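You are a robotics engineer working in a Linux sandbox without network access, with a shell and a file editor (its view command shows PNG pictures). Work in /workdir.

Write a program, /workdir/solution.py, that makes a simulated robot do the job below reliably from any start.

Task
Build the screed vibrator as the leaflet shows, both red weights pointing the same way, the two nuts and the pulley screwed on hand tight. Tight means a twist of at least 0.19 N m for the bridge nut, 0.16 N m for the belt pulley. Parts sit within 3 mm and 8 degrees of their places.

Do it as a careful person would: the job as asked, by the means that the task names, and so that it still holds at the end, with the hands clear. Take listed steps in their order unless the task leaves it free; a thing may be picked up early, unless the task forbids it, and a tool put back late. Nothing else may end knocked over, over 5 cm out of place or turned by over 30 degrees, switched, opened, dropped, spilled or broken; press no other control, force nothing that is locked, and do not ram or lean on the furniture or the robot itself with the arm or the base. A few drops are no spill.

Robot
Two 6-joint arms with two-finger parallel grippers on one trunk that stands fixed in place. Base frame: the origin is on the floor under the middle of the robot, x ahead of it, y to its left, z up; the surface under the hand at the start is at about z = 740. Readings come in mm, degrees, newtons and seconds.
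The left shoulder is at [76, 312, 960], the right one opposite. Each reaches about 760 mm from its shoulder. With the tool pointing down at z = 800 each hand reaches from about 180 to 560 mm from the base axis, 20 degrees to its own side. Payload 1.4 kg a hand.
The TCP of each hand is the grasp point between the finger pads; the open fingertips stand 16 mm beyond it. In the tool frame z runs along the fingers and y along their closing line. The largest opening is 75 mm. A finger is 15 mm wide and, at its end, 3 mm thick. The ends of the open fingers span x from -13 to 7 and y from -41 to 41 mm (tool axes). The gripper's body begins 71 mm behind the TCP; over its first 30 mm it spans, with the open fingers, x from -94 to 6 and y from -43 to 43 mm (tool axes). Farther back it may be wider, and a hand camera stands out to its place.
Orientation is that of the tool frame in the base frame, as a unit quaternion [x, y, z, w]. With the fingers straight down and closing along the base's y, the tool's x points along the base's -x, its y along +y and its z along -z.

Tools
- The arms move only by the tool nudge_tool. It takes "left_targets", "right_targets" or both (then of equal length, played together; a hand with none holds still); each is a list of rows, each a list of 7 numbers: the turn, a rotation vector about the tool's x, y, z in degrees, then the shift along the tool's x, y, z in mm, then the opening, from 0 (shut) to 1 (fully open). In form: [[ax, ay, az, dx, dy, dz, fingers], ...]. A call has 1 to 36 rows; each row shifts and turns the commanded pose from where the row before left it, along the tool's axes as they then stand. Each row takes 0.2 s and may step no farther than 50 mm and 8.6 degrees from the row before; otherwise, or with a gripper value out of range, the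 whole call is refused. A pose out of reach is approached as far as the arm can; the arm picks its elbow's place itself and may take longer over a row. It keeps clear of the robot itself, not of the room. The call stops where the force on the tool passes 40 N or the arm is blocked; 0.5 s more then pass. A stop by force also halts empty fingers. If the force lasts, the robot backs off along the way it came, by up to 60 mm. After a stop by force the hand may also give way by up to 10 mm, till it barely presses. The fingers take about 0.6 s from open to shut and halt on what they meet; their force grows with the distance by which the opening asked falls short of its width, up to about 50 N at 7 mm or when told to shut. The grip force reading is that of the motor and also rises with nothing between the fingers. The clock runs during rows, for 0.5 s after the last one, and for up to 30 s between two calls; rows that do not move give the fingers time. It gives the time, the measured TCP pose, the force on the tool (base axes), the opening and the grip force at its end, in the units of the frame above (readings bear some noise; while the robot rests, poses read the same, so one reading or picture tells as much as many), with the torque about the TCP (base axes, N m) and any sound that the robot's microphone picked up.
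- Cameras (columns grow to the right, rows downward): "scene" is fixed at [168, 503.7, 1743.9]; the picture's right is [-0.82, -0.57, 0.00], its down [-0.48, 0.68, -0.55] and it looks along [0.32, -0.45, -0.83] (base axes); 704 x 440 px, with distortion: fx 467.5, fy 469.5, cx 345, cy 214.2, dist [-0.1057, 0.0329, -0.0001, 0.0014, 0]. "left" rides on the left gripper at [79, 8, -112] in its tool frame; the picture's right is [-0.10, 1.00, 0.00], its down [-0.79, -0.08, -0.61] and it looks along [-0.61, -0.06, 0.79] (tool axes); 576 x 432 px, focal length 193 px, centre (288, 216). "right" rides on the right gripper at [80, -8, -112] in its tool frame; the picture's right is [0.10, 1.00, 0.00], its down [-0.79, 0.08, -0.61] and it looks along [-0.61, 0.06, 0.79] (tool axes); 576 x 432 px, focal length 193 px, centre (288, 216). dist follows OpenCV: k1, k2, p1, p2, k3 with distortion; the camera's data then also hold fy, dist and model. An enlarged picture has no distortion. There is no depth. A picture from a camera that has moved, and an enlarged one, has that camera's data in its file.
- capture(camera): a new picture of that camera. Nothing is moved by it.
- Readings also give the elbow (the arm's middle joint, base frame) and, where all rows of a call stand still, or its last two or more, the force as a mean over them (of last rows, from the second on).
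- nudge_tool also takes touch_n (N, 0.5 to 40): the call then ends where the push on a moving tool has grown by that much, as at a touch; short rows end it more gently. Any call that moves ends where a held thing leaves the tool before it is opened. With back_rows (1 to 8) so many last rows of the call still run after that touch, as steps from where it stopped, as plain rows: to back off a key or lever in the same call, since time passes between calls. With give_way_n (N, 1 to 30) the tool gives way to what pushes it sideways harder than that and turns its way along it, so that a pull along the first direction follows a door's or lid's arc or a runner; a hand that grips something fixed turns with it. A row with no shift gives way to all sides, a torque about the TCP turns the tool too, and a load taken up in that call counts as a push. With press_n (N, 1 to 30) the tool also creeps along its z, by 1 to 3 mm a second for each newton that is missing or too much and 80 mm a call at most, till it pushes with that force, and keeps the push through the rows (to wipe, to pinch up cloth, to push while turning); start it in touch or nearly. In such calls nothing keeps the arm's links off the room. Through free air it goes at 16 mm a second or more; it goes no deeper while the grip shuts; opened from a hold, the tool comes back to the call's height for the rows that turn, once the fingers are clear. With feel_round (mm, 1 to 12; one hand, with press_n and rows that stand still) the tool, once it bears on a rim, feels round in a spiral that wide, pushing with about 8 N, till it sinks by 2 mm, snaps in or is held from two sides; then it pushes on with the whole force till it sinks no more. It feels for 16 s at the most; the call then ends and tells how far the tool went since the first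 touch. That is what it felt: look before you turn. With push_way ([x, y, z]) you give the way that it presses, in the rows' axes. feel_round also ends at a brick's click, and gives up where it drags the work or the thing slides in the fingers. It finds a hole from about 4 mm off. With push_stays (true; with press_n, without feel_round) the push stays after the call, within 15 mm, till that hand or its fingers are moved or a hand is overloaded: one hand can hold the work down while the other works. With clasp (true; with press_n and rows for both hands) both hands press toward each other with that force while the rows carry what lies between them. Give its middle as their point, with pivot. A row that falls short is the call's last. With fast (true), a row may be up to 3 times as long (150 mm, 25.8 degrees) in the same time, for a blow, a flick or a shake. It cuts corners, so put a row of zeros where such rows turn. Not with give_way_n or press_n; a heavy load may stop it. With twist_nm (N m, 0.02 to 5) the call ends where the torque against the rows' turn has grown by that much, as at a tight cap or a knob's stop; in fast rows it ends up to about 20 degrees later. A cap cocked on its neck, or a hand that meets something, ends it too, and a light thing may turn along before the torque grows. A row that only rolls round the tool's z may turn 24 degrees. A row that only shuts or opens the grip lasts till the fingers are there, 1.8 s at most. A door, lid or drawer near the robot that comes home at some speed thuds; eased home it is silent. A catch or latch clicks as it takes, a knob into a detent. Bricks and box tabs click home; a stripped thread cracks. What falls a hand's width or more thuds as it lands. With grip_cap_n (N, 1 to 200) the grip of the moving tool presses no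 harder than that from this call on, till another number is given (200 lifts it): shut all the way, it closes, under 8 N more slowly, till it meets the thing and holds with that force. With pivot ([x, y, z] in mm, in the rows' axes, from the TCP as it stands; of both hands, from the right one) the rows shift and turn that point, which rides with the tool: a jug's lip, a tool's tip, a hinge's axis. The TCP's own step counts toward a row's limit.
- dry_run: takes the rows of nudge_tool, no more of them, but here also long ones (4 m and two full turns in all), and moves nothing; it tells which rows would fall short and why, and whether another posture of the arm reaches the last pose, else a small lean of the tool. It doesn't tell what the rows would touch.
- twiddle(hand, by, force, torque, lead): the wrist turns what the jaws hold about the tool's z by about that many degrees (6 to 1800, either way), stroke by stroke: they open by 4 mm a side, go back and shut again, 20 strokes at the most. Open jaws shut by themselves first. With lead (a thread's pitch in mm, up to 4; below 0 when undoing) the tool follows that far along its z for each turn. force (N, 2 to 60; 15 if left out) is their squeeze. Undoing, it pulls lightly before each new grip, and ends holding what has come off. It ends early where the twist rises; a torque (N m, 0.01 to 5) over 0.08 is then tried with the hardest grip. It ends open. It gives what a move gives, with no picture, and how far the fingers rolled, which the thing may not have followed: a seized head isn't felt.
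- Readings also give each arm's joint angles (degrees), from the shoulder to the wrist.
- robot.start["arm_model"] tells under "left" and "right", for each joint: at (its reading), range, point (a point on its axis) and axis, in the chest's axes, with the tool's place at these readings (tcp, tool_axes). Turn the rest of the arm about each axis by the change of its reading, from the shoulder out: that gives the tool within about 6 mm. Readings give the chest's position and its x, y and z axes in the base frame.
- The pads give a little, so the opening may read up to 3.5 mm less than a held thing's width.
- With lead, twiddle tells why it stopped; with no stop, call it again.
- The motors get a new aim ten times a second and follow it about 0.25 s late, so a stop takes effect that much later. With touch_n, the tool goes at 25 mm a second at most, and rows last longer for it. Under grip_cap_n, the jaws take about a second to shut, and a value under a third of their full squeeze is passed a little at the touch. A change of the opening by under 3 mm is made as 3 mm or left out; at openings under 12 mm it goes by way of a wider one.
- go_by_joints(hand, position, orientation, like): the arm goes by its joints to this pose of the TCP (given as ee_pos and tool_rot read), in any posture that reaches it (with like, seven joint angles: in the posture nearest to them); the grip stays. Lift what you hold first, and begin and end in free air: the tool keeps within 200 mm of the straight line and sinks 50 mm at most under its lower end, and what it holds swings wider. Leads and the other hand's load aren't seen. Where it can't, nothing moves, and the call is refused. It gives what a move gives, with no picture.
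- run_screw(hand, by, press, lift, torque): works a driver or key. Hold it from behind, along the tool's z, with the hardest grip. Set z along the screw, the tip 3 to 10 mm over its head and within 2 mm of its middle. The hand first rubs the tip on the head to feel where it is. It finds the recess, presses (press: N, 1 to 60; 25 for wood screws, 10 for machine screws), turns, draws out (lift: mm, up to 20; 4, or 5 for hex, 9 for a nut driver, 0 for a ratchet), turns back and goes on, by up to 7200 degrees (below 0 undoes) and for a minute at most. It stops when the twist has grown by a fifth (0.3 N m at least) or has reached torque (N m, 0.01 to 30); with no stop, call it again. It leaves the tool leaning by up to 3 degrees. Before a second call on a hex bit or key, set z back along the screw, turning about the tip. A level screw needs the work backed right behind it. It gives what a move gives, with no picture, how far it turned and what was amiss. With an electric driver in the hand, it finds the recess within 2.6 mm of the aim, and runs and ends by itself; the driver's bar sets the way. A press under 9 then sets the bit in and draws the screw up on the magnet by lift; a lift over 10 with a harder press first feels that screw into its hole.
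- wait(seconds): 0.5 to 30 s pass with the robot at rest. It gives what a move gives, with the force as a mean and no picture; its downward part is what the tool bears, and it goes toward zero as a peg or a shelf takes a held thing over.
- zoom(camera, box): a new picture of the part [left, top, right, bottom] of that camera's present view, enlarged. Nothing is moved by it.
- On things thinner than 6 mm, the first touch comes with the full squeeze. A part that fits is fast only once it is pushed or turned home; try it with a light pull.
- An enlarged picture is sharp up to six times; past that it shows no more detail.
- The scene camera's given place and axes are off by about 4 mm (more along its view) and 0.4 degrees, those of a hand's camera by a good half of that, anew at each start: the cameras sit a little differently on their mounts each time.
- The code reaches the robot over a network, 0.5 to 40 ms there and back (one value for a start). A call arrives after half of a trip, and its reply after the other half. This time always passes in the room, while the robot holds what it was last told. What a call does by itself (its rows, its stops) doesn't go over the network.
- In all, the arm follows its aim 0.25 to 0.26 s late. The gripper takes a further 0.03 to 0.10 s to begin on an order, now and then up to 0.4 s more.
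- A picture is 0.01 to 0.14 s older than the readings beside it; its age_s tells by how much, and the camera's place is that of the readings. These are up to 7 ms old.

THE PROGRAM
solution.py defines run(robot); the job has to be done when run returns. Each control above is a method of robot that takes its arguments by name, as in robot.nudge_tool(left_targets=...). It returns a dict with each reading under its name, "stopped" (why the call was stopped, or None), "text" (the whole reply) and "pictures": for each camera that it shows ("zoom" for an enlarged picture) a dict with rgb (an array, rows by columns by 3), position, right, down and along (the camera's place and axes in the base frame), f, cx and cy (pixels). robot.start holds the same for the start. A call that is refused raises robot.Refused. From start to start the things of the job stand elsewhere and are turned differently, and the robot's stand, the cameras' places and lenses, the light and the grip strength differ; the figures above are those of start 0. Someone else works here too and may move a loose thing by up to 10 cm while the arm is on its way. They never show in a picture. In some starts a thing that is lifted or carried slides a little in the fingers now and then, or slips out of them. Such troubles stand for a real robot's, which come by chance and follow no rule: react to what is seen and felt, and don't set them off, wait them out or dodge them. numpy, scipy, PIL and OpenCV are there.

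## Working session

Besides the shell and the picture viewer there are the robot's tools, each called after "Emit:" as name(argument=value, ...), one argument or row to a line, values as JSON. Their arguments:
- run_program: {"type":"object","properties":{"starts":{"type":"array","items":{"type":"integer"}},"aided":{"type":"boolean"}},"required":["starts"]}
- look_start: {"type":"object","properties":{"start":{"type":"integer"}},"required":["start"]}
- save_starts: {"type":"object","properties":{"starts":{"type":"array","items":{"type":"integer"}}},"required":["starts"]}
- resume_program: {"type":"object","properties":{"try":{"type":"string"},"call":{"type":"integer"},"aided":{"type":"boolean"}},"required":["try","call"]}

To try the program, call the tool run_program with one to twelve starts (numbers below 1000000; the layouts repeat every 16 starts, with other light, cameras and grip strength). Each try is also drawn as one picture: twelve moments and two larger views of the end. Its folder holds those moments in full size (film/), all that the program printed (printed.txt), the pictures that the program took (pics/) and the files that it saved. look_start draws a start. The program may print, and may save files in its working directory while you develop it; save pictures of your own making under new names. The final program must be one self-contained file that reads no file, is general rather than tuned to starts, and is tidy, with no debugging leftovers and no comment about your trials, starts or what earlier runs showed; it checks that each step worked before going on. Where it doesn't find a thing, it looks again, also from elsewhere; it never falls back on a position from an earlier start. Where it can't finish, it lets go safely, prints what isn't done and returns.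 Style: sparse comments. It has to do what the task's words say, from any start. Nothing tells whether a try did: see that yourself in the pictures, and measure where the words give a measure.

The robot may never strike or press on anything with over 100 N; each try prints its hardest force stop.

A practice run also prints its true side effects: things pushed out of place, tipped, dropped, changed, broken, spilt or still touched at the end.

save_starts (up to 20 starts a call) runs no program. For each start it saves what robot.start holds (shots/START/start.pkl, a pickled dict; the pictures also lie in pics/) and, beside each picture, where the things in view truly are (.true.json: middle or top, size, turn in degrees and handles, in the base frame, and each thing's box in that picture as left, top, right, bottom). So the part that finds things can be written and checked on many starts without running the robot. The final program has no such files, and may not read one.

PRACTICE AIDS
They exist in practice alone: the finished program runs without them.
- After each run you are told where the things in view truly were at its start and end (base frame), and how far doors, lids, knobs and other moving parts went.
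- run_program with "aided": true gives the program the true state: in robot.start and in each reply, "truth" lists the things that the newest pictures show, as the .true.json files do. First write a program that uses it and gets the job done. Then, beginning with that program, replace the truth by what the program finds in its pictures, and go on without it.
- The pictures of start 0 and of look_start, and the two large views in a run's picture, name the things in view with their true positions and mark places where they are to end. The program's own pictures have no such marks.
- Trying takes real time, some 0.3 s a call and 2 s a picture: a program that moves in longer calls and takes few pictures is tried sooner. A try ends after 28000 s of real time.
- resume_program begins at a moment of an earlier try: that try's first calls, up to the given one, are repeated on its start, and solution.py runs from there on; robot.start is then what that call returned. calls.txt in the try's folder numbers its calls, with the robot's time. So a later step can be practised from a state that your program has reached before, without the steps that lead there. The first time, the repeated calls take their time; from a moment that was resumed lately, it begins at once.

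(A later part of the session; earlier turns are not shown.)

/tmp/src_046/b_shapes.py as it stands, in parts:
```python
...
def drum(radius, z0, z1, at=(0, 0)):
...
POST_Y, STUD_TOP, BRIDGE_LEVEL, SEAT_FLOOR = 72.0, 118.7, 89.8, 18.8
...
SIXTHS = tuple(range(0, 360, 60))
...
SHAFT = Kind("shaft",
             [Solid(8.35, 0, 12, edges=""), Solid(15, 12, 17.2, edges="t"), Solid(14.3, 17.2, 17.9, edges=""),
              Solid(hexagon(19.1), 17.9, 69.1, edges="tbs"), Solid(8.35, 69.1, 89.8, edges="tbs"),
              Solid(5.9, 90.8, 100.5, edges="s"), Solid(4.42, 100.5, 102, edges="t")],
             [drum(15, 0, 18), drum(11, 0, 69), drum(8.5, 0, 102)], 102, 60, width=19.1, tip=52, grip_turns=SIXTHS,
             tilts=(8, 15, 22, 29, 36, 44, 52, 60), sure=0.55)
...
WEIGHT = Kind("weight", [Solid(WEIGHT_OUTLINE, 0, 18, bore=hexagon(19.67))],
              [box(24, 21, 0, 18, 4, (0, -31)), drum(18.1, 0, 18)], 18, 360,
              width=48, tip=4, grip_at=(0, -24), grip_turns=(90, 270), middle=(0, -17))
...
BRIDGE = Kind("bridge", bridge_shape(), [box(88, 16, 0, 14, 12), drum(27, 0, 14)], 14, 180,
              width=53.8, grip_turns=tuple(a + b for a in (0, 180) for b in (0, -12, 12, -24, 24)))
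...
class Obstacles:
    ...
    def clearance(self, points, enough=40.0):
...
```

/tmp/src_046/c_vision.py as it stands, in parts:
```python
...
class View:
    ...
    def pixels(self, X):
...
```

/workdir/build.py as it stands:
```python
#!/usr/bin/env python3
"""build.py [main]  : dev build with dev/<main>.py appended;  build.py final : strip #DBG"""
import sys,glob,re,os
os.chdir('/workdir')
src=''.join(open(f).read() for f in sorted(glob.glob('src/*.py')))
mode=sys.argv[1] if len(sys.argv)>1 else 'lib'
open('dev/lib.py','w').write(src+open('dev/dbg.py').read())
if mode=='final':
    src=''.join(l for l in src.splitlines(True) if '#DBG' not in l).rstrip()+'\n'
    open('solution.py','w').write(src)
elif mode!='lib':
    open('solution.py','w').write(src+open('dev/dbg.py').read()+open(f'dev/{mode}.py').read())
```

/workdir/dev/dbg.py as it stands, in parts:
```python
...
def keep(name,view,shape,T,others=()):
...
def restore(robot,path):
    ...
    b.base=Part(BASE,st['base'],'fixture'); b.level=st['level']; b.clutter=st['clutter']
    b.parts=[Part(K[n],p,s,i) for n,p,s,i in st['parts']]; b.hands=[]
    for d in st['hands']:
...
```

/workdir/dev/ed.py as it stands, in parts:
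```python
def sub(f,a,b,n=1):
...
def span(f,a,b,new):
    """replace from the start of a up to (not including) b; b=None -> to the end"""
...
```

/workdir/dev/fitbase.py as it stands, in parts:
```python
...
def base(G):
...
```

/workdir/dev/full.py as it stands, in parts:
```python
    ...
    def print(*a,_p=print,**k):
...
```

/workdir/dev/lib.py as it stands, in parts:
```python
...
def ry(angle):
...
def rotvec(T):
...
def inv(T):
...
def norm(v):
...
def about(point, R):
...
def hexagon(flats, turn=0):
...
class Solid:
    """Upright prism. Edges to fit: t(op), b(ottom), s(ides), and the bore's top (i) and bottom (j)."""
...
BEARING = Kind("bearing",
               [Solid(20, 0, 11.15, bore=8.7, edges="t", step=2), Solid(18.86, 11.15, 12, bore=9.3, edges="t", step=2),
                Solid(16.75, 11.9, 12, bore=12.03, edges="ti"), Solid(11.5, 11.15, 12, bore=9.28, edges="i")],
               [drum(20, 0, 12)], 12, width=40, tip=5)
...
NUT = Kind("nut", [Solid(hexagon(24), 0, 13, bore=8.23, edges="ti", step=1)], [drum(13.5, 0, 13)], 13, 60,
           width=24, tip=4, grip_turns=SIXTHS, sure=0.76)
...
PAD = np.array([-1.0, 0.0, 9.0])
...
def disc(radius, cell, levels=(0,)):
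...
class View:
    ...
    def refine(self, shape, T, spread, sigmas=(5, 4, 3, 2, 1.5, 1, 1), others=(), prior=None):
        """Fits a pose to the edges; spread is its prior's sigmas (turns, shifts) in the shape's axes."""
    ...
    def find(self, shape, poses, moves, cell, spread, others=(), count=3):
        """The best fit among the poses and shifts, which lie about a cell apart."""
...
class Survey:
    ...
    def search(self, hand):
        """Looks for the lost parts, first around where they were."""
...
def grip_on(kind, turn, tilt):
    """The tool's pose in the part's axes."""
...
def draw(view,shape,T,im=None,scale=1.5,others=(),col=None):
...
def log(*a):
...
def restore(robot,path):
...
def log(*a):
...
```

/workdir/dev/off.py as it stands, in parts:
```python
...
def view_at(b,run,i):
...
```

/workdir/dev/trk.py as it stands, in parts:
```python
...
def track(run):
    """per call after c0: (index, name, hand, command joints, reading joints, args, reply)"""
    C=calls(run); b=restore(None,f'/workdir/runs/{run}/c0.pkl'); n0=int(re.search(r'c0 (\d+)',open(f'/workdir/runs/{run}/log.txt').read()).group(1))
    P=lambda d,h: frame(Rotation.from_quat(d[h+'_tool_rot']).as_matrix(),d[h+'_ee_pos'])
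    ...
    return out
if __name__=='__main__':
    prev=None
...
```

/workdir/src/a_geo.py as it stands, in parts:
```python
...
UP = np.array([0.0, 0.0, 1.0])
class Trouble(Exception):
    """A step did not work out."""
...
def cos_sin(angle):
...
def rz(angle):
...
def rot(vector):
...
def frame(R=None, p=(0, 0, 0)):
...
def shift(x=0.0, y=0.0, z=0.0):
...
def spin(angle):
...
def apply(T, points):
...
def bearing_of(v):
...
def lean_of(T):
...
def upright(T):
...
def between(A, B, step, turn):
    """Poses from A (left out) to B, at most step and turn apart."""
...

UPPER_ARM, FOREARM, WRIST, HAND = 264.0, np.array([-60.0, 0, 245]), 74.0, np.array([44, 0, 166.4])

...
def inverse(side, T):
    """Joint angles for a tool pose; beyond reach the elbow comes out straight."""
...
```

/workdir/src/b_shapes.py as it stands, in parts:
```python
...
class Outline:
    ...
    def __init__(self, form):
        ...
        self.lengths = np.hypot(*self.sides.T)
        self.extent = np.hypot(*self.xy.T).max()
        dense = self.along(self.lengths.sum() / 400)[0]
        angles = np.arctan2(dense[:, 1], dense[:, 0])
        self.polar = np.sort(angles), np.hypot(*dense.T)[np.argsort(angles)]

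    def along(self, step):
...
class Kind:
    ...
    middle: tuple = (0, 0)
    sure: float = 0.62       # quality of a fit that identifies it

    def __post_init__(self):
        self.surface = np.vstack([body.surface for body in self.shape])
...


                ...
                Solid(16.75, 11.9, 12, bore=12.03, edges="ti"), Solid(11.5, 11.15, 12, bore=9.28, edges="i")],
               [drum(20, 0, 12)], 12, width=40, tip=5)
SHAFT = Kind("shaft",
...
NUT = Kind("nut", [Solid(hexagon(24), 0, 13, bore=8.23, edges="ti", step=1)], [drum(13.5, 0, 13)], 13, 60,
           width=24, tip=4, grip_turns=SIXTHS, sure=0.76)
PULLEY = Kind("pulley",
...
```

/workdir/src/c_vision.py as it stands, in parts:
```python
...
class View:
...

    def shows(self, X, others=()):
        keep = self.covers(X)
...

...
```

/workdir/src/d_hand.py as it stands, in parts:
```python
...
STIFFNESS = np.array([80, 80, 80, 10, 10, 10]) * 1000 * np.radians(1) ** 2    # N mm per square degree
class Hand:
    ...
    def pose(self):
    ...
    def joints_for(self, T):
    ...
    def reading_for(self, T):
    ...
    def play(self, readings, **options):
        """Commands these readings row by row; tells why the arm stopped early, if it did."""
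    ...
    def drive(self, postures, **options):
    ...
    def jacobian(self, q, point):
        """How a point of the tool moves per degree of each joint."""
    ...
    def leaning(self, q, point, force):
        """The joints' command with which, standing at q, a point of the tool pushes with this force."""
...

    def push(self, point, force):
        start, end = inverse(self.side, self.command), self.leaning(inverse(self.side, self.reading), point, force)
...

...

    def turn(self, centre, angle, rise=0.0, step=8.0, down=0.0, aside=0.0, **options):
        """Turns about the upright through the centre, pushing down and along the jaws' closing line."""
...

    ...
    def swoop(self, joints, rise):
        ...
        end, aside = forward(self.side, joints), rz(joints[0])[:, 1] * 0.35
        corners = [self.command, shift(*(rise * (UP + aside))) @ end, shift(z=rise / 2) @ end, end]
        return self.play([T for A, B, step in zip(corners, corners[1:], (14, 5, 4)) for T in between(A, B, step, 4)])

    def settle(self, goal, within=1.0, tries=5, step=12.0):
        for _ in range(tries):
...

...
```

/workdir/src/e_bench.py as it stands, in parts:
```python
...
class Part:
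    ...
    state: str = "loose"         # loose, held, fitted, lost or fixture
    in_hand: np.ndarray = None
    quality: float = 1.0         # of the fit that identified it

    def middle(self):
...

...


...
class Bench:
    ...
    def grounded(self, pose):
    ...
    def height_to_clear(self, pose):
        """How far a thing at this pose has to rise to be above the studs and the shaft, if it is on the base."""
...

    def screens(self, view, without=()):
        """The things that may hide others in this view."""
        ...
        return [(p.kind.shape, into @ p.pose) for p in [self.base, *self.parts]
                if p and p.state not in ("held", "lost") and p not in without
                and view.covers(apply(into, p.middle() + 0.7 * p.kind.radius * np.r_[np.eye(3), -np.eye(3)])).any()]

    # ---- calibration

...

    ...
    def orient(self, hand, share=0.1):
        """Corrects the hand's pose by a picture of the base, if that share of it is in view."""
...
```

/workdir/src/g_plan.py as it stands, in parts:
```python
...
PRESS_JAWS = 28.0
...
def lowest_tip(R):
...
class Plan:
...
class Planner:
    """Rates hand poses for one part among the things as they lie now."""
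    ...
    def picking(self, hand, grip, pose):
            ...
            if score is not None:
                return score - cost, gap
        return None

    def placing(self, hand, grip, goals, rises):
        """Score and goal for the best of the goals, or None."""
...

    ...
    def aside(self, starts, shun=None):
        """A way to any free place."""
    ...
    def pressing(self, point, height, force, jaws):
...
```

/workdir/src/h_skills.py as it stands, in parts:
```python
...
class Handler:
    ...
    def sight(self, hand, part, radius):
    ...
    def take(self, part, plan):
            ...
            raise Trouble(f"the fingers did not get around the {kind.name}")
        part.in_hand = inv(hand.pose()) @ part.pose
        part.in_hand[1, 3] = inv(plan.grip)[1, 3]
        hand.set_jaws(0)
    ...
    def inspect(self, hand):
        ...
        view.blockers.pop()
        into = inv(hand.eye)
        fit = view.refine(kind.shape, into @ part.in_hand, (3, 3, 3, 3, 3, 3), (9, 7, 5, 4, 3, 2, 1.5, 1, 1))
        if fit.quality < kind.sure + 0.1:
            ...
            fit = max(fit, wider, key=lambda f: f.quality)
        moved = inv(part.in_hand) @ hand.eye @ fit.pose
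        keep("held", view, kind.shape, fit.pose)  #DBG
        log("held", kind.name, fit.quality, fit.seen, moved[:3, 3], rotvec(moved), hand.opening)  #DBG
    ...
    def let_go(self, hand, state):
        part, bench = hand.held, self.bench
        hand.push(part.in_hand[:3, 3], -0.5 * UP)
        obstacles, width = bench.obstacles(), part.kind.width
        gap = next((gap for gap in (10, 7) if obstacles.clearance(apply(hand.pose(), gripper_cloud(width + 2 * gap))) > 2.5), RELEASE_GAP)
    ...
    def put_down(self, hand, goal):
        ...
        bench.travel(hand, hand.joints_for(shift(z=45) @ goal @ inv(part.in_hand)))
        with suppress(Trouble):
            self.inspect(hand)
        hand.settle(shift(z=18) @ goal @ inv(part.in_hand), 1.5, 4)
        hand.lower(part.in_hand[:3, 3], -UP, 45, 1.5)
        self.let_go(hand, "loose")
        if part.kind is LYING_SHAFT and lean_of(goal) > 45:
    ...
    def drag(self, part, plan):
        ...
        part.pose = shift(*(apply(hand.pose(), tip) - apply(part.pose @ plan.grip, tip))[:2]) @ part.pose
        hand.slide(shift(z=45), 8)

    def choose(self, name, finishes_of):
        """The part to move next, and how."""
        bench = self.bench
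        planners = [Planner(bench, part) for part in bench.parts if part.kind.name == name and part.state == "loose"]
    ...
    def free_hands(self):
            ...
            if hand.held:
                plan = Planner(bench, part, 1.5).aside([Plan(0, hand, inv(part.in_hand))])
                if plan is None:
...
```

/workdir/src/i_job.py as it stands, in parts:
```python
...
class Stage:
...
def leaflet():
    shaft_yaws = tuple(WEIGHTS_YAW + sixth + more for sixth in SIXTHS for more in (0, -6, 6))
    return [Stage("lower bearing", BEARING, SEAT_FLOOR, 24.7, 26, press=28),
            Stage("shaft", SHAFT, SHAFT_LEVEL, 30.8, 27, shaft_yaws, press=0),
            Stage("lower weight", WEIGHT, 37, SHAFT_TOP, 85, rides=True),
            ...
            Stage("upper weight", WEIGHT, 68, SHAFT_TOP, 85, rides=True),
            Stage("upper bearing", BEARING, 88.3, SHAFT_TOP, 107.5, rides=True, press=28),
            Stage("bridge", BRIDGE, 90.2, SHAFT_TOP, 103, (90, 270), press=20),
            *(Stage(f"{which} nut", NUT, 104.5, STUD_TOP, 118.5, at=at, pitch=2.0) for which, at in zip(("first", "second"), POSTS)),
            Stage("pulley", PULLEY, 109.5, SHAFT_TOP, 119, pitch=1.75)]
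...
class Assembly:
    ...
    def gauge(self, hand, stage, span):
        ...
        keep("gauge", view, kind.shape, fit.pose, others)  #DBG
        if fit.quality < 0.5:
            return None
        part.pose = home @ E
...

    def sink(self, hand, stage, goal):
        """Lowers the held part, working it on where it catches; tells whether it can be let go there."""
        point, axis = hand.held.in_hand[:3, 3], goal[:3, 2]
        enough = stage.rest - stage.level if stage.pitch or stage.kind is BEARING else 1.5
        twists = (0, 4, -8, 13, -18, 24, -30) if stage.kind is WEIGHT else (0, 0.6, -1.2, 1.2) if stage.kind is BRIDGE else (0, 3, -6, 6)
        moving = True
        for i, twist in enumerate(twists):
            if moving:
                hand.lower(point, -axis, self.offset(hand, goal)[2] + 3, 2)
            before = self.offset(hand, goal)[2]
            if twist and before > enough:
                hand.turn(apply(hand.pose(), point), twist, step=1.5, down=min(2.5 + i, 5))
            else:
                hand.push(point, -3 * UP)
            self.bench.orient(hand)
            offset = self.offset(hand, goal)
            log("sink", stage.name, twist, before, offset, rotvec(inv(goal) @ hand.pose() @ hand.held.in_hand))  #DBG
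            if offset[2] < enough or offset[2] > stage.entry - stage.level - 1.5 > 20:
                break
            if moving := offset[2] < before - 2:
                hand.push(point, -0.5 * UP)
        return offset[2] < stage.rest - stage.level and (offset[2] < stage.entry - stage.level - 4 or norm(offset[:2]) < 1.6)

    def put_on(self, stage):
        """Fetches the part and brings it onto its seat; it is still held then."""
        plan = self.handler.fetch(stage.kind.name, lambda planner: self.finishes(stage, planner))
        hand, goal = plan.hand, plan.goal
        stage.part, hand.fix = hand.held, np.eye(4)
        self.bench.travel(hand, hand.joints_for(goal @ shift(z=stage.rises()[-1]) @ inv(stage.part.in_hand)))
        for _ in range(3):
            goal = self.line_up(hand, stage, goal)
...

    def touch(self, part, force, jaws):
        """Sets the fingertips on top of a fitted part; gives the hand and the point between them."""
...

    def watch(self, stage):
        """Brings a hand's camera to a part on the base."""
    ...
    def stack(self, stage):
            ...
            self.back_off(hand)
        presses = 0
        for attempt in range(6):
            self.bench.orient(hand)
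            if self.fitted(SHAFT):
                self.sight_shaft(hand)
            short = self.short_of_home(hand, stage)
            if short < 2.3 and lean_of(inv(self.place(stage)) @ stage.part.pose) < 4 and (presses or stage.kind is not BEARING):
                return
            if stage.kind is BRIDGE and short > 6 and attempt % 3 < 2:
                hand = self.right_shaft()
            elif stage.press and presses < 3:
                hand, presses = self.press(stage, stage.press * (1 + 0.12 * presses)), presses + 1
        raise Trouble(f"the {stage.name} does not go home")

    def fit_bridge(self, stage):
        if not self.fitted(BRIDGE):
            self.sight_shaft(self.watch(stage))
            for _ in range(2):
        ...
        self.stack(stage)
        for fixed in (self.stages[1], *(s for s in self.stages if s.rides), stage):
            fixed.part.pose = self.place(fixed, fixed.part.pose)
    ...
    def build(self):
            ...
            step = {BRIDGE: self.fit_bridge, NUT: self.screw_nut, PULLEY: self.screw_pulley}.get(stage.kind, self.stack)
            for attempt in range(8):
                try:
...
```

```bash
cd /workdir/dev; cat > t20.py <<'E'
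from off import *
import re
from multiprocessing import Pool
NUT2=[Solid(hexagon(24), 0, 13, bore=8.23, edges="tbsi", step=1)]
BEAR2=[Solid(20, 0.85, 11.15, bore=8.7, edges="tbs", step=2)]+BEARING.shape[1:]
def job(s):
    run=f'047_start{s}'; b=restore(None,f'/workdir/runs/{run}/c0.pkl'); out=[]; tilt=None; last={}
    for l in open(f'/workdir/runs/{run}/log.txt'):
        if m:=re.search(r'plan (\w+).*tilt (\S+)',l): tilt=float(m.group(2)); n=0
        if m:=re.search(r'\[(\d+) \d+s\] held (nut|bearing) (\S+)',l):
            n+=1
            if n>2 and not (s in(21,31) and m.group(2)=='nut'): continue
            i=int(m.group(1))-1; kind={'nut':NUT,'bearing':BEARING}[m.group(2)]
            h,view=view_at(b,run,i); into=inv(h.eye); ih=inv(grip_on(kind,0,tilt)); o=f'{s} {i} {kind.name} tilt {tilt:.0f} was {m.group(3)}'
            for k,shape in enumerate((kind.shape,NUT2 if kind is NUT else BEAR2)):
                fit=view.refine(shape,into@ih,(3,)*6,(9,7,5,4,3,2,1.5,1,1))
                poses=[into@about(PAD,ry(p))@ih for p in range(-36,37,4)]
                w=view.find(shape,poses,disc(11,.5)@into[:3,[0,2,1]].T,.5,(3,)*6,count=5)
                f=lambda x:f'{x.quality:.2f}/{norm(rotvec(inv(ih)@h.eye@x.pose)[:2]):.0f}'
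                o+=f' | {f(fit)} {f(w)}'
            if n==1: cv2.imwrite(f'/workdir/v/h_{s}_{i}.jpg',draw(view,shape,fit.pose)[...,::-1])
            out.append(o)
    return '\n'.join(out)
if __name__=='__main__':
    with Pool(2) as p:
        for o in p.imap(job,[21,31,16,22,29]): print(o,flush=True)
E
cd ..; rm -f v/h_*; python3 build.py lib; cd dev; time python3 t20.py
```

```text
21 112 bearing tilt 29 was 0.72 | 0.70/1 0.69/2 | 0.67/2 0.67/2
21 116 bearing tilt 29 was 0.73 | 0.70/1 0.71/1 | 0.69/1 0.70/2
21 445 bearing tilt 22 was 0.77 | 0.22/2 0.79/1 | 0.26/3 0.76/1
21 449 bearing tilt 22 was 0.77 | 0.23/1 0.74/1 | 0.26/1 0.73/1
21 622 nut tilt 22 was 0.96 | 0.75/2 0.75/2 | 0.69/2 0.68/2
21 626 nut tilt 22 was 0.83 | 0.66/2 0.71/4 | 0.65/2 0.65/2
21 633 nut tilt 22 was 0.81 | 0.65/2 0.65/4 | 0.63/2 0.63/2
21 654 nut tilt 22 was 0.8 | 0.65/1 0.69/4 | 0.64/2 0.63/2
21 662 nut tilt 22 was 0.79 | 0.64/1 0.69/4 | 0.63/2 0.62/2
21 682 nut tilt 22 was 0.82 | 0.66/2 0.69/4 | 0.67/2 0.67/2
21 692 nut tilt 22 was 0.81 | 0.64/2 0.64/2 | 0.61/2 0.61/2
21 713 nut tilt 22 was 0.9 | 0.36/2 0.72/6 | 0.65/6 0.65/6
21 747 nut tilt 22 was 0.86 | 0.68/1 0.69/1 | 0.66/1 0.66/1
21 751 nut tilt 22 was 0.87 | 0.70/1 0.77/31 | 0.69/1 0.69/1
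21 762 nut tilt 22 was 0.85 | 0.65/1 0.83/30 | 0.60/1 0.61/30
31 110 bearing tilt 22 was 0.71 | 0.70/0 0.70/0 | 0.68/1 0.67/1
31 114 bearing tilt 22 was 0.74 | 0.73/1 0.73/1 | 0.70/1 0.70/1
31 521 bearing tilt 16 was 0.66 | 0.17/2 0.65/32 | 0.15/2 0.63/33
31 525 bearing tilt 16 was 0.68 | 0.18/1 0.67/30 | 0.18/0 0.64/33
31 751 nut tilt 15 was 0.94 | 0.75/1 0.76/3 | 0.71/1 0.70/1
31 755 nut tilt 15 was 0.96 | 0.76/1 0.77/1 | 0.76/1 0.75/1
31 762 nut tilt 15 was 0.9 | 0.72/1 0.70/1 | 0.63/1 0.63/1
31 1010 nut tilt 22 was 0.94 | 0.74/0 0.78/2 | 0.76/0 0.76/0
31 1014 nut tilt 22 was 0.86 | 0.70/0 0.71/2 | 0.66/0 0.66/0
31 1018 nut tilt 22 was 1.0 | 0.61/0 0.99/31 | 0.67/0 0.68/31
16 143 bearing tilt 22 was 0.74 | 0.72/1 0.72/1 | 0.71/1 0.71/1
16 147 bearing tilt 22 was 0.76 | 0.74/1 0.75/1 | 0.73/1 0.73/1
16 541 bearing tilt 42 was 0.82 | 0.36/1 0.73/28 | 0.54/0 0.71/1
16 545 bearing tilt 42 was 0.87 | 0.38/1 0.68/28 | 0.63/0 0.78/1
16 574 bearing tilt 22 was 0.74 | 0.24/1 0.73/1 | 0.26/1 0.71/1
16 578 bearing tilt 22 was 0.73 | 0.27/1 0.72/1 | 0.27/1 0.71/1
16 885 nut tilt 29 was 0.92 | 0.73/0 0.76/2 | 0.60/0 0.60/0
16 890 nut tilt 29 was 1.0 | 0.79/0 0.88/2 | 0.75/0 0.75/0
16 1129 nut tilt 22 was 0.88 | 0.70/1 0.70/1 | 0.65/1 0.65/1
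16 1133 nut tilt 22 was 0.84 | 0.64/1 0.59/1 | 0.72/1 0.72/1
22 227 bearing tilt 29 was 0.7 | 0.65/1 0.67/1 | 0.67/1 0.67/1
22 231 bearing tilt 29 was 0.73 | 0.72/1 0.72/1 | 0.71/1 0.72/1
22 693 bearing tilt 36 was 0.77 | 0.75/1 0.74/1 | 0.72/0 0.72/0
22 698 bearing tilt 36 was 0.78 | 0.77/1 0.78/0 | 0.74/0 0.75/0
22 1082 nut tilt 36 was 0.97 | 0.78/0 0.72/33 | 0.72/0 0.72/0
22 1086 nut tilt 36 was 0.98 | 0.80/1 0.87/2 | 0.74/0 0.74/1
22 1327 nut tilt 48 was 0.96 | 0.83/0 0.61/24 | 0.78/0 0.78/0
22 1330 nut tilt 48 was 0.93 | 0.81/0 0.67/16 | 0.82/0 0.82/0
22 1368 nut tilt 29 was 0.93 | 0.73/1 0.76/2 | 0.62/1 0.62/1
22 1373 nut tilt 29 was 1.0 | 0.81/1 0.81/1 | 0.82/1 0.82/1
29 145 bearing tilt 22 was 0.67 | 0.65/1 0.65/1 | 0.60/1 0.60/1
29 149 bearing tilt 22 was 0.74 | 0.70/1 0.71/1 | 0.69/1 0.70/1
29 670 bearing tilt 29 was 0.71 | 0.55/1 0.70/0 | 0.51/1 0.62/1
29 674 bearing tilt 29 was 0.81 | 0.57/1 0.76/0 | 0.72/1 0.73/1
29 959 nut tilt 22 was 0.97 | 0.76/0 0.77/2 | 0.74/0 0.74/0
29 962 nut tilt 22 was 0.92 | 0.72/0 0.74/2 | 0.70/0 0.70/0
29 992 nut tilt 22 was 0.8 | 0.62/0 0.62/0 | 0.56/0 0.56/0
29 996 nut tilt 22 was 0.96 | 0.76/1 0.73/2 | 0.73/0 0.74/0
29 1251 nut tilt 29 was 0.94 | 0.76/0 0.76/0 | 0.71/1 0.72/1
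29 1255 nut tilt 29 was 0.92 | 0.74/1 0.71/1 | 0.73/1 0.73/1
real	0m13.718s
user	0m26.355s
sys	0m0.157s
```

```bash
cd /workdir; cp -r src src_047; cat > /tmp/e.py <<'E'
import sys; sys.path.insert(0,'/workdir/dev')
from ed import *
# geo
sub('src/a_geo.py','''UPPER_ARM, FOREARM''','''def eased(A, B, step, turn):
    """The same with the last step drawn out, so that a soft arm does not overshoot."""
    poses = [A, *between(A, B, step, turn)]
    D = inv(poses[-2]) @ B
    return poses[1:-1] + [poses[-2] @ frame(rot(share * rotvec(D)), share * D[:3, 3]) for share in (0.6, 0.88, 1)]


UPPER_ARM, FOREARM''')
# shapes
sub('src/b_shapes.py','''    sure: float = 0.62       # quality of a fit that identifies it
''','''    sure: float = 0.62       # quality of a fit that identifies it
    flanks: tuple = ()       # further edges, which help when it is seen from the side
''')
sub('src/b_shapes.py','''.T).max()


POST_Y''','''.T).max()
        self.bulk = np.linalg.norm(self.surface - (*self.middle, self.height / 2), axis=1).max()


POST_Y''')
sub('src/b_shapes.py','''[drum(20, 0, 12)], 12, width=40, tip=5)''','''[drum(20, 0, 12)], 12, width=40, tip=5, flanks=(Solid(20, 0.85, 11.15, edges="bs", step=2),))''')
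sub('src/b_shapes.py','''grip_turns=SIXTHS, sure=0.76)''','''grip_turns=SIXTHS, sure=0.76, flanks=(Solid(hexagon(24), 0, 13, edges="bs"),))''')
# vision
sub('src/c_vision.py','''    def shows(self''','''    def meets(self, X, radius):
        """Whether a ball reaches into the picture."""
        ray = np.r_[(np.clip(self.pixels(X), 0, self.size) - self.centre) / self.f, 1]
        return X[2] > -radius and norm(np.cross(X, ray)) < radius * norm(ray)

    def shows(self''')
span('src/e_bench.py','''                if p and p.state not in ("held", "lost") and p not in without''','''    # ---- calibration''','''                if p and p.state not in ("held", "lost") and p not in without and view.meets(apply(into, p.middle()), p.kind.bulk)]

''')
# hand
span('src/d_hand.py','''    def push(self''','''    def turn(self''','''    def blend(self, postures):
        """Drives through postures, coming over to them from the present command."""
        gap = inverse(self.side, self.command) - postures[0]
        return self.drive([q + gap * max(0, 0.75 - i / 4) for i, q in enumerate(postures)])

    def push(self, point, force):
        return self.blend([self.leaning(inverse(self.side, self.reading), point, force)] * 6)

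    def stir(self, T, point, force, aside, twist=0.0):
        """Pushes from a pose, turning about the point and circling with a side force that swells and fades."""
        postures = []
        for share in np.r_[0, 0, np.linspace(0, 1, 28), 1]:
            q = self.joints_for(about(apply(T, point), rz(twist * share)) @ T)
            c, s = cos_sin(1200 * share)
            postures.append(self.leaning(q, point, force + aside * np.sin(np.pi * share) * rz(q[0]) @ (c, s / 2, 0)))
        return self.blend(postures)

    def slide(self, move, step=12.0):
        """Moves by a displacement given in the room's axes, keeping the command's lead."""
        here = self.pose()
        lead = self.reading @ inv(self.command)
        return self.play([inv(lead) @ self.reading_for(T) for T in eased(here, move @ here, step, 6)])

    def lower(self, point, way, most, force):
        """Moves a point of the tool along a way till it is held back with about this force, or has gone that far."""
        J = self.jacobian(inverse(self.side, self.reading), point).T @ way
        lag = force * J @ (J / STIFFNESS) + 1.5
        start, sent, gone = apply(self.pose(), point), 0.0, 0.0
        while gone < most and sent - gone < lag:
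            step = min(10, lag + 2.5 - max(0, sent - gone))
            if self.slide(shift(*(step * way)), 3.5):
                break
            sent, gone = sent + step, (apply(self.pose(), point) - start) @ way
        return gone

''')
span('src/d_hand.py','''        corners = [self.command''','''    def settle''','''        path = [shift(*(rise * (h * UP + max(0, 2 * h - 1) * aside))) @ end for h in (1, 0.8, 0.58, 0.39, 0.24, 0.13, 0.05, 0)]
        return self.play(between(self.command, path[0], 10, 4) + path)

''')
# planner
span('src/g_plan.py','''                return score - cost, gap''','''    def placing''','''                sight = np.linspace(apply(pose @ grip, hand.eye[:3, 3]) + 18 * UP, apply(pose, (*self.kind.middle, self.kind.height)), 20)
                return score - cost - 0.6 * (8 - max(0, self.others.clearance(sight, 8))), gap
        return None

''')
# skills
sub('src/e_bench.py','''    in_hand: np.ndarray = None
''','''    grip: np.ndarray = None      # the tool's pose in its axes, as planned
    in_hand: np.ndarray = None   # its pose in the tool's axes, as measured
''')
sub('src/h_skills.py','''        part.in_hand = inv(hand.pose()) @ part.pose
''','''        part.grip, part.in_hand = plan.grip, inv(hand.pose()) @ part.pose
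''')
span('src/h_skills.py','''        into = inv(hand.eye)
''','''        moved = inv''','''        shape, into, others = [*kind.shape, *kind.flanks], inv(hand.eye), self.bench.screens(view)
        fit = view.refine(shape, into @ part.in_hand, (3,) * 6, (9, 7, 5, 4, 3, 2, 1.5, 1, 1), others)
        if fit.quality < kind.sure + 0.1:
            poses, cell = [into @ about(PAD, ry(pivot)) @ part.in_hand for pivot in range(-36, 37, 4)], max(0.5, kind.bulk / 65)
            wider = view.find(shape, poses, disc(22 * cell, cell) @ into[:3, [0, 2, 1]].T, cell, (3,) * 6, others, 5)
            fit = max(fit, wider, key=lambda f: f.quality - 0.004 * norm(rotvec(part.grip @ hand.eye @ f.pose)[:2]))
''')
sub('src/h_skills.py','''keep("held", view, kind.shape, fit.pose)''','''keep("held", view, shape, fit.pose, others)''')
sub('src/h_skills.py','''        with suppress(Trouble):
            self.inspect(hand)
''','''        with suppress(Trouble):
            self.inspect(hand)
        if Planner(bench, part, 2.5).placing(hand, inv(part.in_hand), [goal], (0, 18)) is None:
            part.in_hand = planned
''')
sub('src/h_skills.py','''        part, bench = hand.held, self.bench
        hand.fix = np.eye(4)
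''','''        part, bench = hand.held, self.bench
        hand.fix, planned = np.eye(4), part.in_hand
''')
sub('src/h_skills.py','''        hand.slide(shift(z=45), 8)

''','''        hand.slide(shift(z=45), 8)
        if (seen := self.sight(hand, part, 40)) is not None:
            part.pose = self.bench.grounded(seen)

''')
span('src/h_skills.py','''                plan = Planner(bench, part, 1.5).aside''',None,'''                self.set_aside(hand)

    def set_aside(self, hand):
        part = hand.held
        for part.in_hand in (part.in_hand, inv(part.grip)):
            if plan := Planner(self.bench, part, 1.5).aside([Plan(0, hand, inv(part.in_hand))]):
                return self.put_down(hand, plan.goal)
        raise Trouble(f"there is no place to put the {part.kind.name} down")


''')
# job
sub('src/i_job.py','''Stage("lower bearing", BEARING, SEAT_FLOOR, 24.7, 26, press=28)''','''Stage("lower bearing", BEARING, SEAT_FLOOR, 24.7, 26, press=30)''')
sub('src/i_job.py','''shaft_yaws, press=0)''','''shaft_yaws, press=20)''')
sub('src/i_job.py','''rides=True, press=28)''','''rides=True, press=32)''')
sub('src/i_job.py','''STUD_TOP, 118.5, at''','''STUD_TOP, 117.9, at''')
sub('src/i_job.py','''if fit.quality < 0.5:
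            return None''','''if fit.quality < (0.42 if kind is WEIGHT else 0.5):
            return None''')
span('src/i_job.py','''    def sink(self''','''    def put_on''','''    def sink(self, hand, stage, goal):
        """Lowers the held part, working it on where it catches; tells whether it can be let go there."""
        in_hand, guided = hand.held.in_hand, stage.rest - stage.level
        point, enough = in_hand[:3, 3], guided if stage.pitch or stage.kind is BEARING else 1.5
        twists = {WEIGHT: (4, -8, 13, -18, 24, -30), BRIDGE: (0.6, -1.2, 1.2, -1.2)}.get(stage.kind, (3, -6, 6, -6, 6))
        moving, firm = True, 4
        for i, twist in enumerate((0, *twists)):
            if moving:
                hand.lower(point, -goal[:3, 2], self.offset(hand, goal)[2] + 3, 1.3)
            held = inv(goal) @ hand.pose() @ in_hand
            centred = goal @ shift(z=held[2, 3]) @ spin(bearing_of(held[:, 0])) @ inv(in_hand)
            if not twist or held[2, 3] < enough:
                hand.push(point, -3 * UP)
            elif held[2, 3] < guided + 1:
                firm += 5.5
                hand.stir(hand.pose(), point, -firm * UP, 2, np.clip(twist, -4, 4))
            else:
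                hand.stir(centred, point, -4 * UP, min(1.5 + 1.5 * i, 6), twist)
            self.bench.orient(hand)
            offset = self.offset(hand, goal)
            log("sink", stage.name, twist, firm, held[:3, 3], offset, rotvec(inv(goal) @ hand.pose() @ in_hand))  #DBG
            if offset[2] < enough or offset[2] > stage.entry - stage.level - 1.5 > 20:
                break
            if moving := offset[2] < held[2, 3] - 2:
                hand.push(point, -0.5 * UP)
        if firm > 10:
            hand.push(point, -0.4 * firm * UP)
        return offset[2] < guided and (offset[2] < stage.entry - stage.level - 4 or norm(offset[:2]) < (2.5 if stage.pitch else 1.6))

''')
span('src/i_job.py','''    def touch(self''','''    def watch''','''    def touch(self, part, force):
        """Sets the fingertips on top of a fitted part, toward its high side; gives the hand and the point between them."""
        top, jaws = apply(part.pose, part.kind.height * UP), 0 if part.kind is SHAFT else PRESS_JAWS
        rise = max(25, self.bench.height_to_clear(shift(*top)))
        plan = Planner(self.bench, part).pressing(top, rise, force, jaws)
        if plan is None:
            raise Trouble(f"there is no room to press on the {part.kind.name}")
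        hand, T, tip = plan.hand, plan.grip, lowest_tip(plan.grip[:3, :3]) * (1, 0, 1)
        if part.kind is BEARING and self.fitted(SHAFT):
            across = np.cross(T[:3, 1], UP)
            T = shift(*(np.clip(70 * (self.fitted(SHAFT)[0].pose - part.pose)[:3, 2] @ across, -5, 5) * across)) @ T
        self.hover(hand, T, jaws, rise)
        self.aim(hand, shift(z=7) @ T, tip, 1.0)
        hand.lower(tip, -UP, 30, 1.5)
        return hand, tip

    def press(self, stage, force):
        """Presses a part home with the fingertips, a little against the weights' pull."""
        hand, tip = self.touch(stage.part, force)
        way = -UP + (0.12 * self.fitted(WEIGHT)[0].pose[:3, 1] if stage.rides else 0)
        for share in (0.2, 0.45, 0.7, 1.0, 0.4, 0):
            hand.push(tip, share * force * way)
            if share == 1:
                hand.stir(hand.pose(), tip, force * way, 3)
            log("press", share * force, apply(inv(self.bench.base.pose) @ hand.pose(), tip), hand.force)  #DBG
        self.back_off(hand)
        return hand

    def right_shaft(self):
        """The weights tip the shaft in its bearing; a fingertip on its end draws it upright."""
        move, light_side = self.shaft_off_axis(), self.fitted(WEIGHT)[0].pose[:3, 1]
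        way = (move + light_side) / norm(move + light_side)
        hand, tip = self.touch(self.fitted(SHAFT)[0], 10)
        hand.push(tip, -10 * UP)
        start = apply(hand.pose(), tip)
        for pull in (2, 3, 4, 5, 6, 7, 8, 8):
            hand.push(tip, pull * way - 10 * UP)
            log("right shaft", move, pull, apply(hand.pose(), tip) - start, hand.force)  #DBG
            if (apply(hand.pose(), tip) - start) @ way > norm(move) + 1.5:
                break
        for force in (way - 4 * UP, 0 * UP):
            hand.push(tip, force)
        self.back_off(hand)
        return hand

''')
span('src/i_job.py','''        presses = 0
''','''        for fixed in''','''        presses = 0
        for attempt in range(7):
            self.bench.orient(hand)
            if stage.rides or stage.kind is BRIDGE:
                self.sight_shaft(hand)
            short = self.short_of_home(hand, stage)
            if short < 2.3 and lean_of(inv(self.place(stage)) @ stage.part.pose) < 4 and (presses or stage.kind is not BEARING):
                return
            if stage.kind is BRIDGE and short > 6 and attempt % 3 < 2:
                hand = self.right_shaft()
            elif attempt < 6:
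                hand, presses = self.press(stage, min(stage.press + 5 * presses, 36)), presses + 1
        raise Trouble(f"the {stage.name} does not go home")

    def fit_bridge(self, stage):
        self.stack(stage)
''')
sub('src/i_job.py','for attempt in range(8):','for attempt in range(10):')
sub('dev/dbg.py',"b.parts=[Part(K[n],p,s,i) for n,p,s,i in st['parts']]","b.parts=[Part(K[n],p,s,None if i is None else inv(i),i) for n,p,s,i in st['parts']]")
E
python3 /tmp/e.py; grep -n "self.bulk\|Part(" src/*.py | head -20; python3 build.py full; python3 -m pyflakes solution.py 2>/dev/null | head; cd dev; time python3 t11.py
```

```text
src/b_shapes.py:172:        self.bulk = np.linalg.norm(self.surface - (*self.middle, self.height / 2), axis=1).max()
src/e_bench.py:155:        self.base = Part(BASE, shift(*self.spot_base()), "fixture")
src/f_survey.py:40:        self.bulk = 41    # pixels; narrower things are split off the big patches
src/f_survey.py:55:        for turn, self.bulk in ((0, 41), (18, 81), (-12, 61), (8, 101)):
src/f_survey.py:68:            for turn, tilt, height, self.bulk in ((0, 10, 190, 61), (35, 10, 230, 101), (-35, 10, 230, 81), (0, 0, 280, 41)):
src/f_survey.py:117:        bulk = cv2.dilate(cv2.erode(big, round_kernel(self.bulk)), round_kernel(self.bulk + 12))
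src/f_survey.py:152:            self.enter(Part(kind, bench.grounded(upright(inv(into) @ pose)), quality=quality))
 0  | lf21 p14 | lf30  | lf29  | lf21  | rm58 lf28  | lm55 lf31 p8 | rf20  | rf19/120  | lf21/120  | rm54 lf24/120  4s
 1  | rf21 p12 | lm61 rf31  | rf27  | rd6 rd12 rm45 rf21  | rm56 rf28  | rf30 p6 | rf23  | lm50 rf20/120  | lm39 rf9/60  | rf23/120  5s
 2  | lf21 p14 | lf29  | rm57 lf29  | lf21  | rm52 lf30  | lf31 p8 | lm46 lf24  | lf20/120  | lf17/120  | lf25/120  4s
 3  | rf18 p14 | rf30  | rf22  | rf21  | rm56 rf28  | lf28 p8 | rf24  | lm52 rf21/120  | lm38 rf19/120  | rf25/120  4s
 4  | lf21 p14 | lm55 lf31  | rm57 lf29  | lf21  | rm49 rf26  | lf25 p8 | rf20  | rf17/120  | lf21/120  | lf18/120  3s
 5  | lf21 p14 | lf31  | lf26  | lf20  | lm54 lf28  | lf29 p8 | ld13 lf20  | lf20/120  | lf12/120  | lm44 lf26/120  5s
 6  | rf20 p14 | rdweight16 lm14 rf30  | rf28  | rf21  | rf28  | lm62 rf31 p8 | rm50 rf23  | rf19/120  | lm32 rf19/120  | rf25/120  5s
 7  | lf21 p14 | lf31  | rm57 rf29  | lf13  | rm45 lf30  | lf31 p8 | rf21  | lm49 rf19/120  | lf20/120  | rm54 lf24/120  4s
 8  | lf21 p12 | lf31  | lf27  | lf15  | rm57 lf27  | lf28 p6 | rf19  | rf19/120  | lf20/120  | rf22/120  2s
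 9  | rf19 p14 | rf30  | rf27  | lm52 rf21  | rf28  | lm61 rf31 p8 | rd15 rm41 rf25  | rf21/120  | rf17/120  | rf25/120  5s
10  | rf20 p13 | rf31  | rf26  | rf21  | rm57 rf29  | lm52 rf31 p8 | rf23  | rf21/120  | rf18/120  | rf25/120  4s
11  | lf21 p14 | lf30  | lf20  | lf21  | rm58 lf30  | lf30 p8 | rm54 lf23  | lf20/120  | ld12 lf20/120  | lf21/120  4s
12  | rf21 p14 | lf30  | rf27  | lf20  | lm40 rf29  | lf30 p8 | rf23  | lm51 rf20/120  | lf18/120  | rf23/120  3s
13  | rf21 p14 | lf27  | lf29  | lf18  | rm55 rf30  | lf30 p8 | rf24  | lm50 rf20/120  | ld12 lf19/120  | rf23/120  3s
14  | lf21 p14 | lf31  | rf29  | lf12  | rf27  | rf29 p8 | rf19  | lm49 rf19/120  | lf20/120  | rm55 lf24/120  4s
15  | lf21 p14 | lf31  | lf29  | lf21  | lm55 lf28  | lf27 p8 | lf24  | lf19/120  | lf7/120  | lm51 lf26/120  4s
real	0m33.710s
user	1m2.921s
sys	0m0.130s
```

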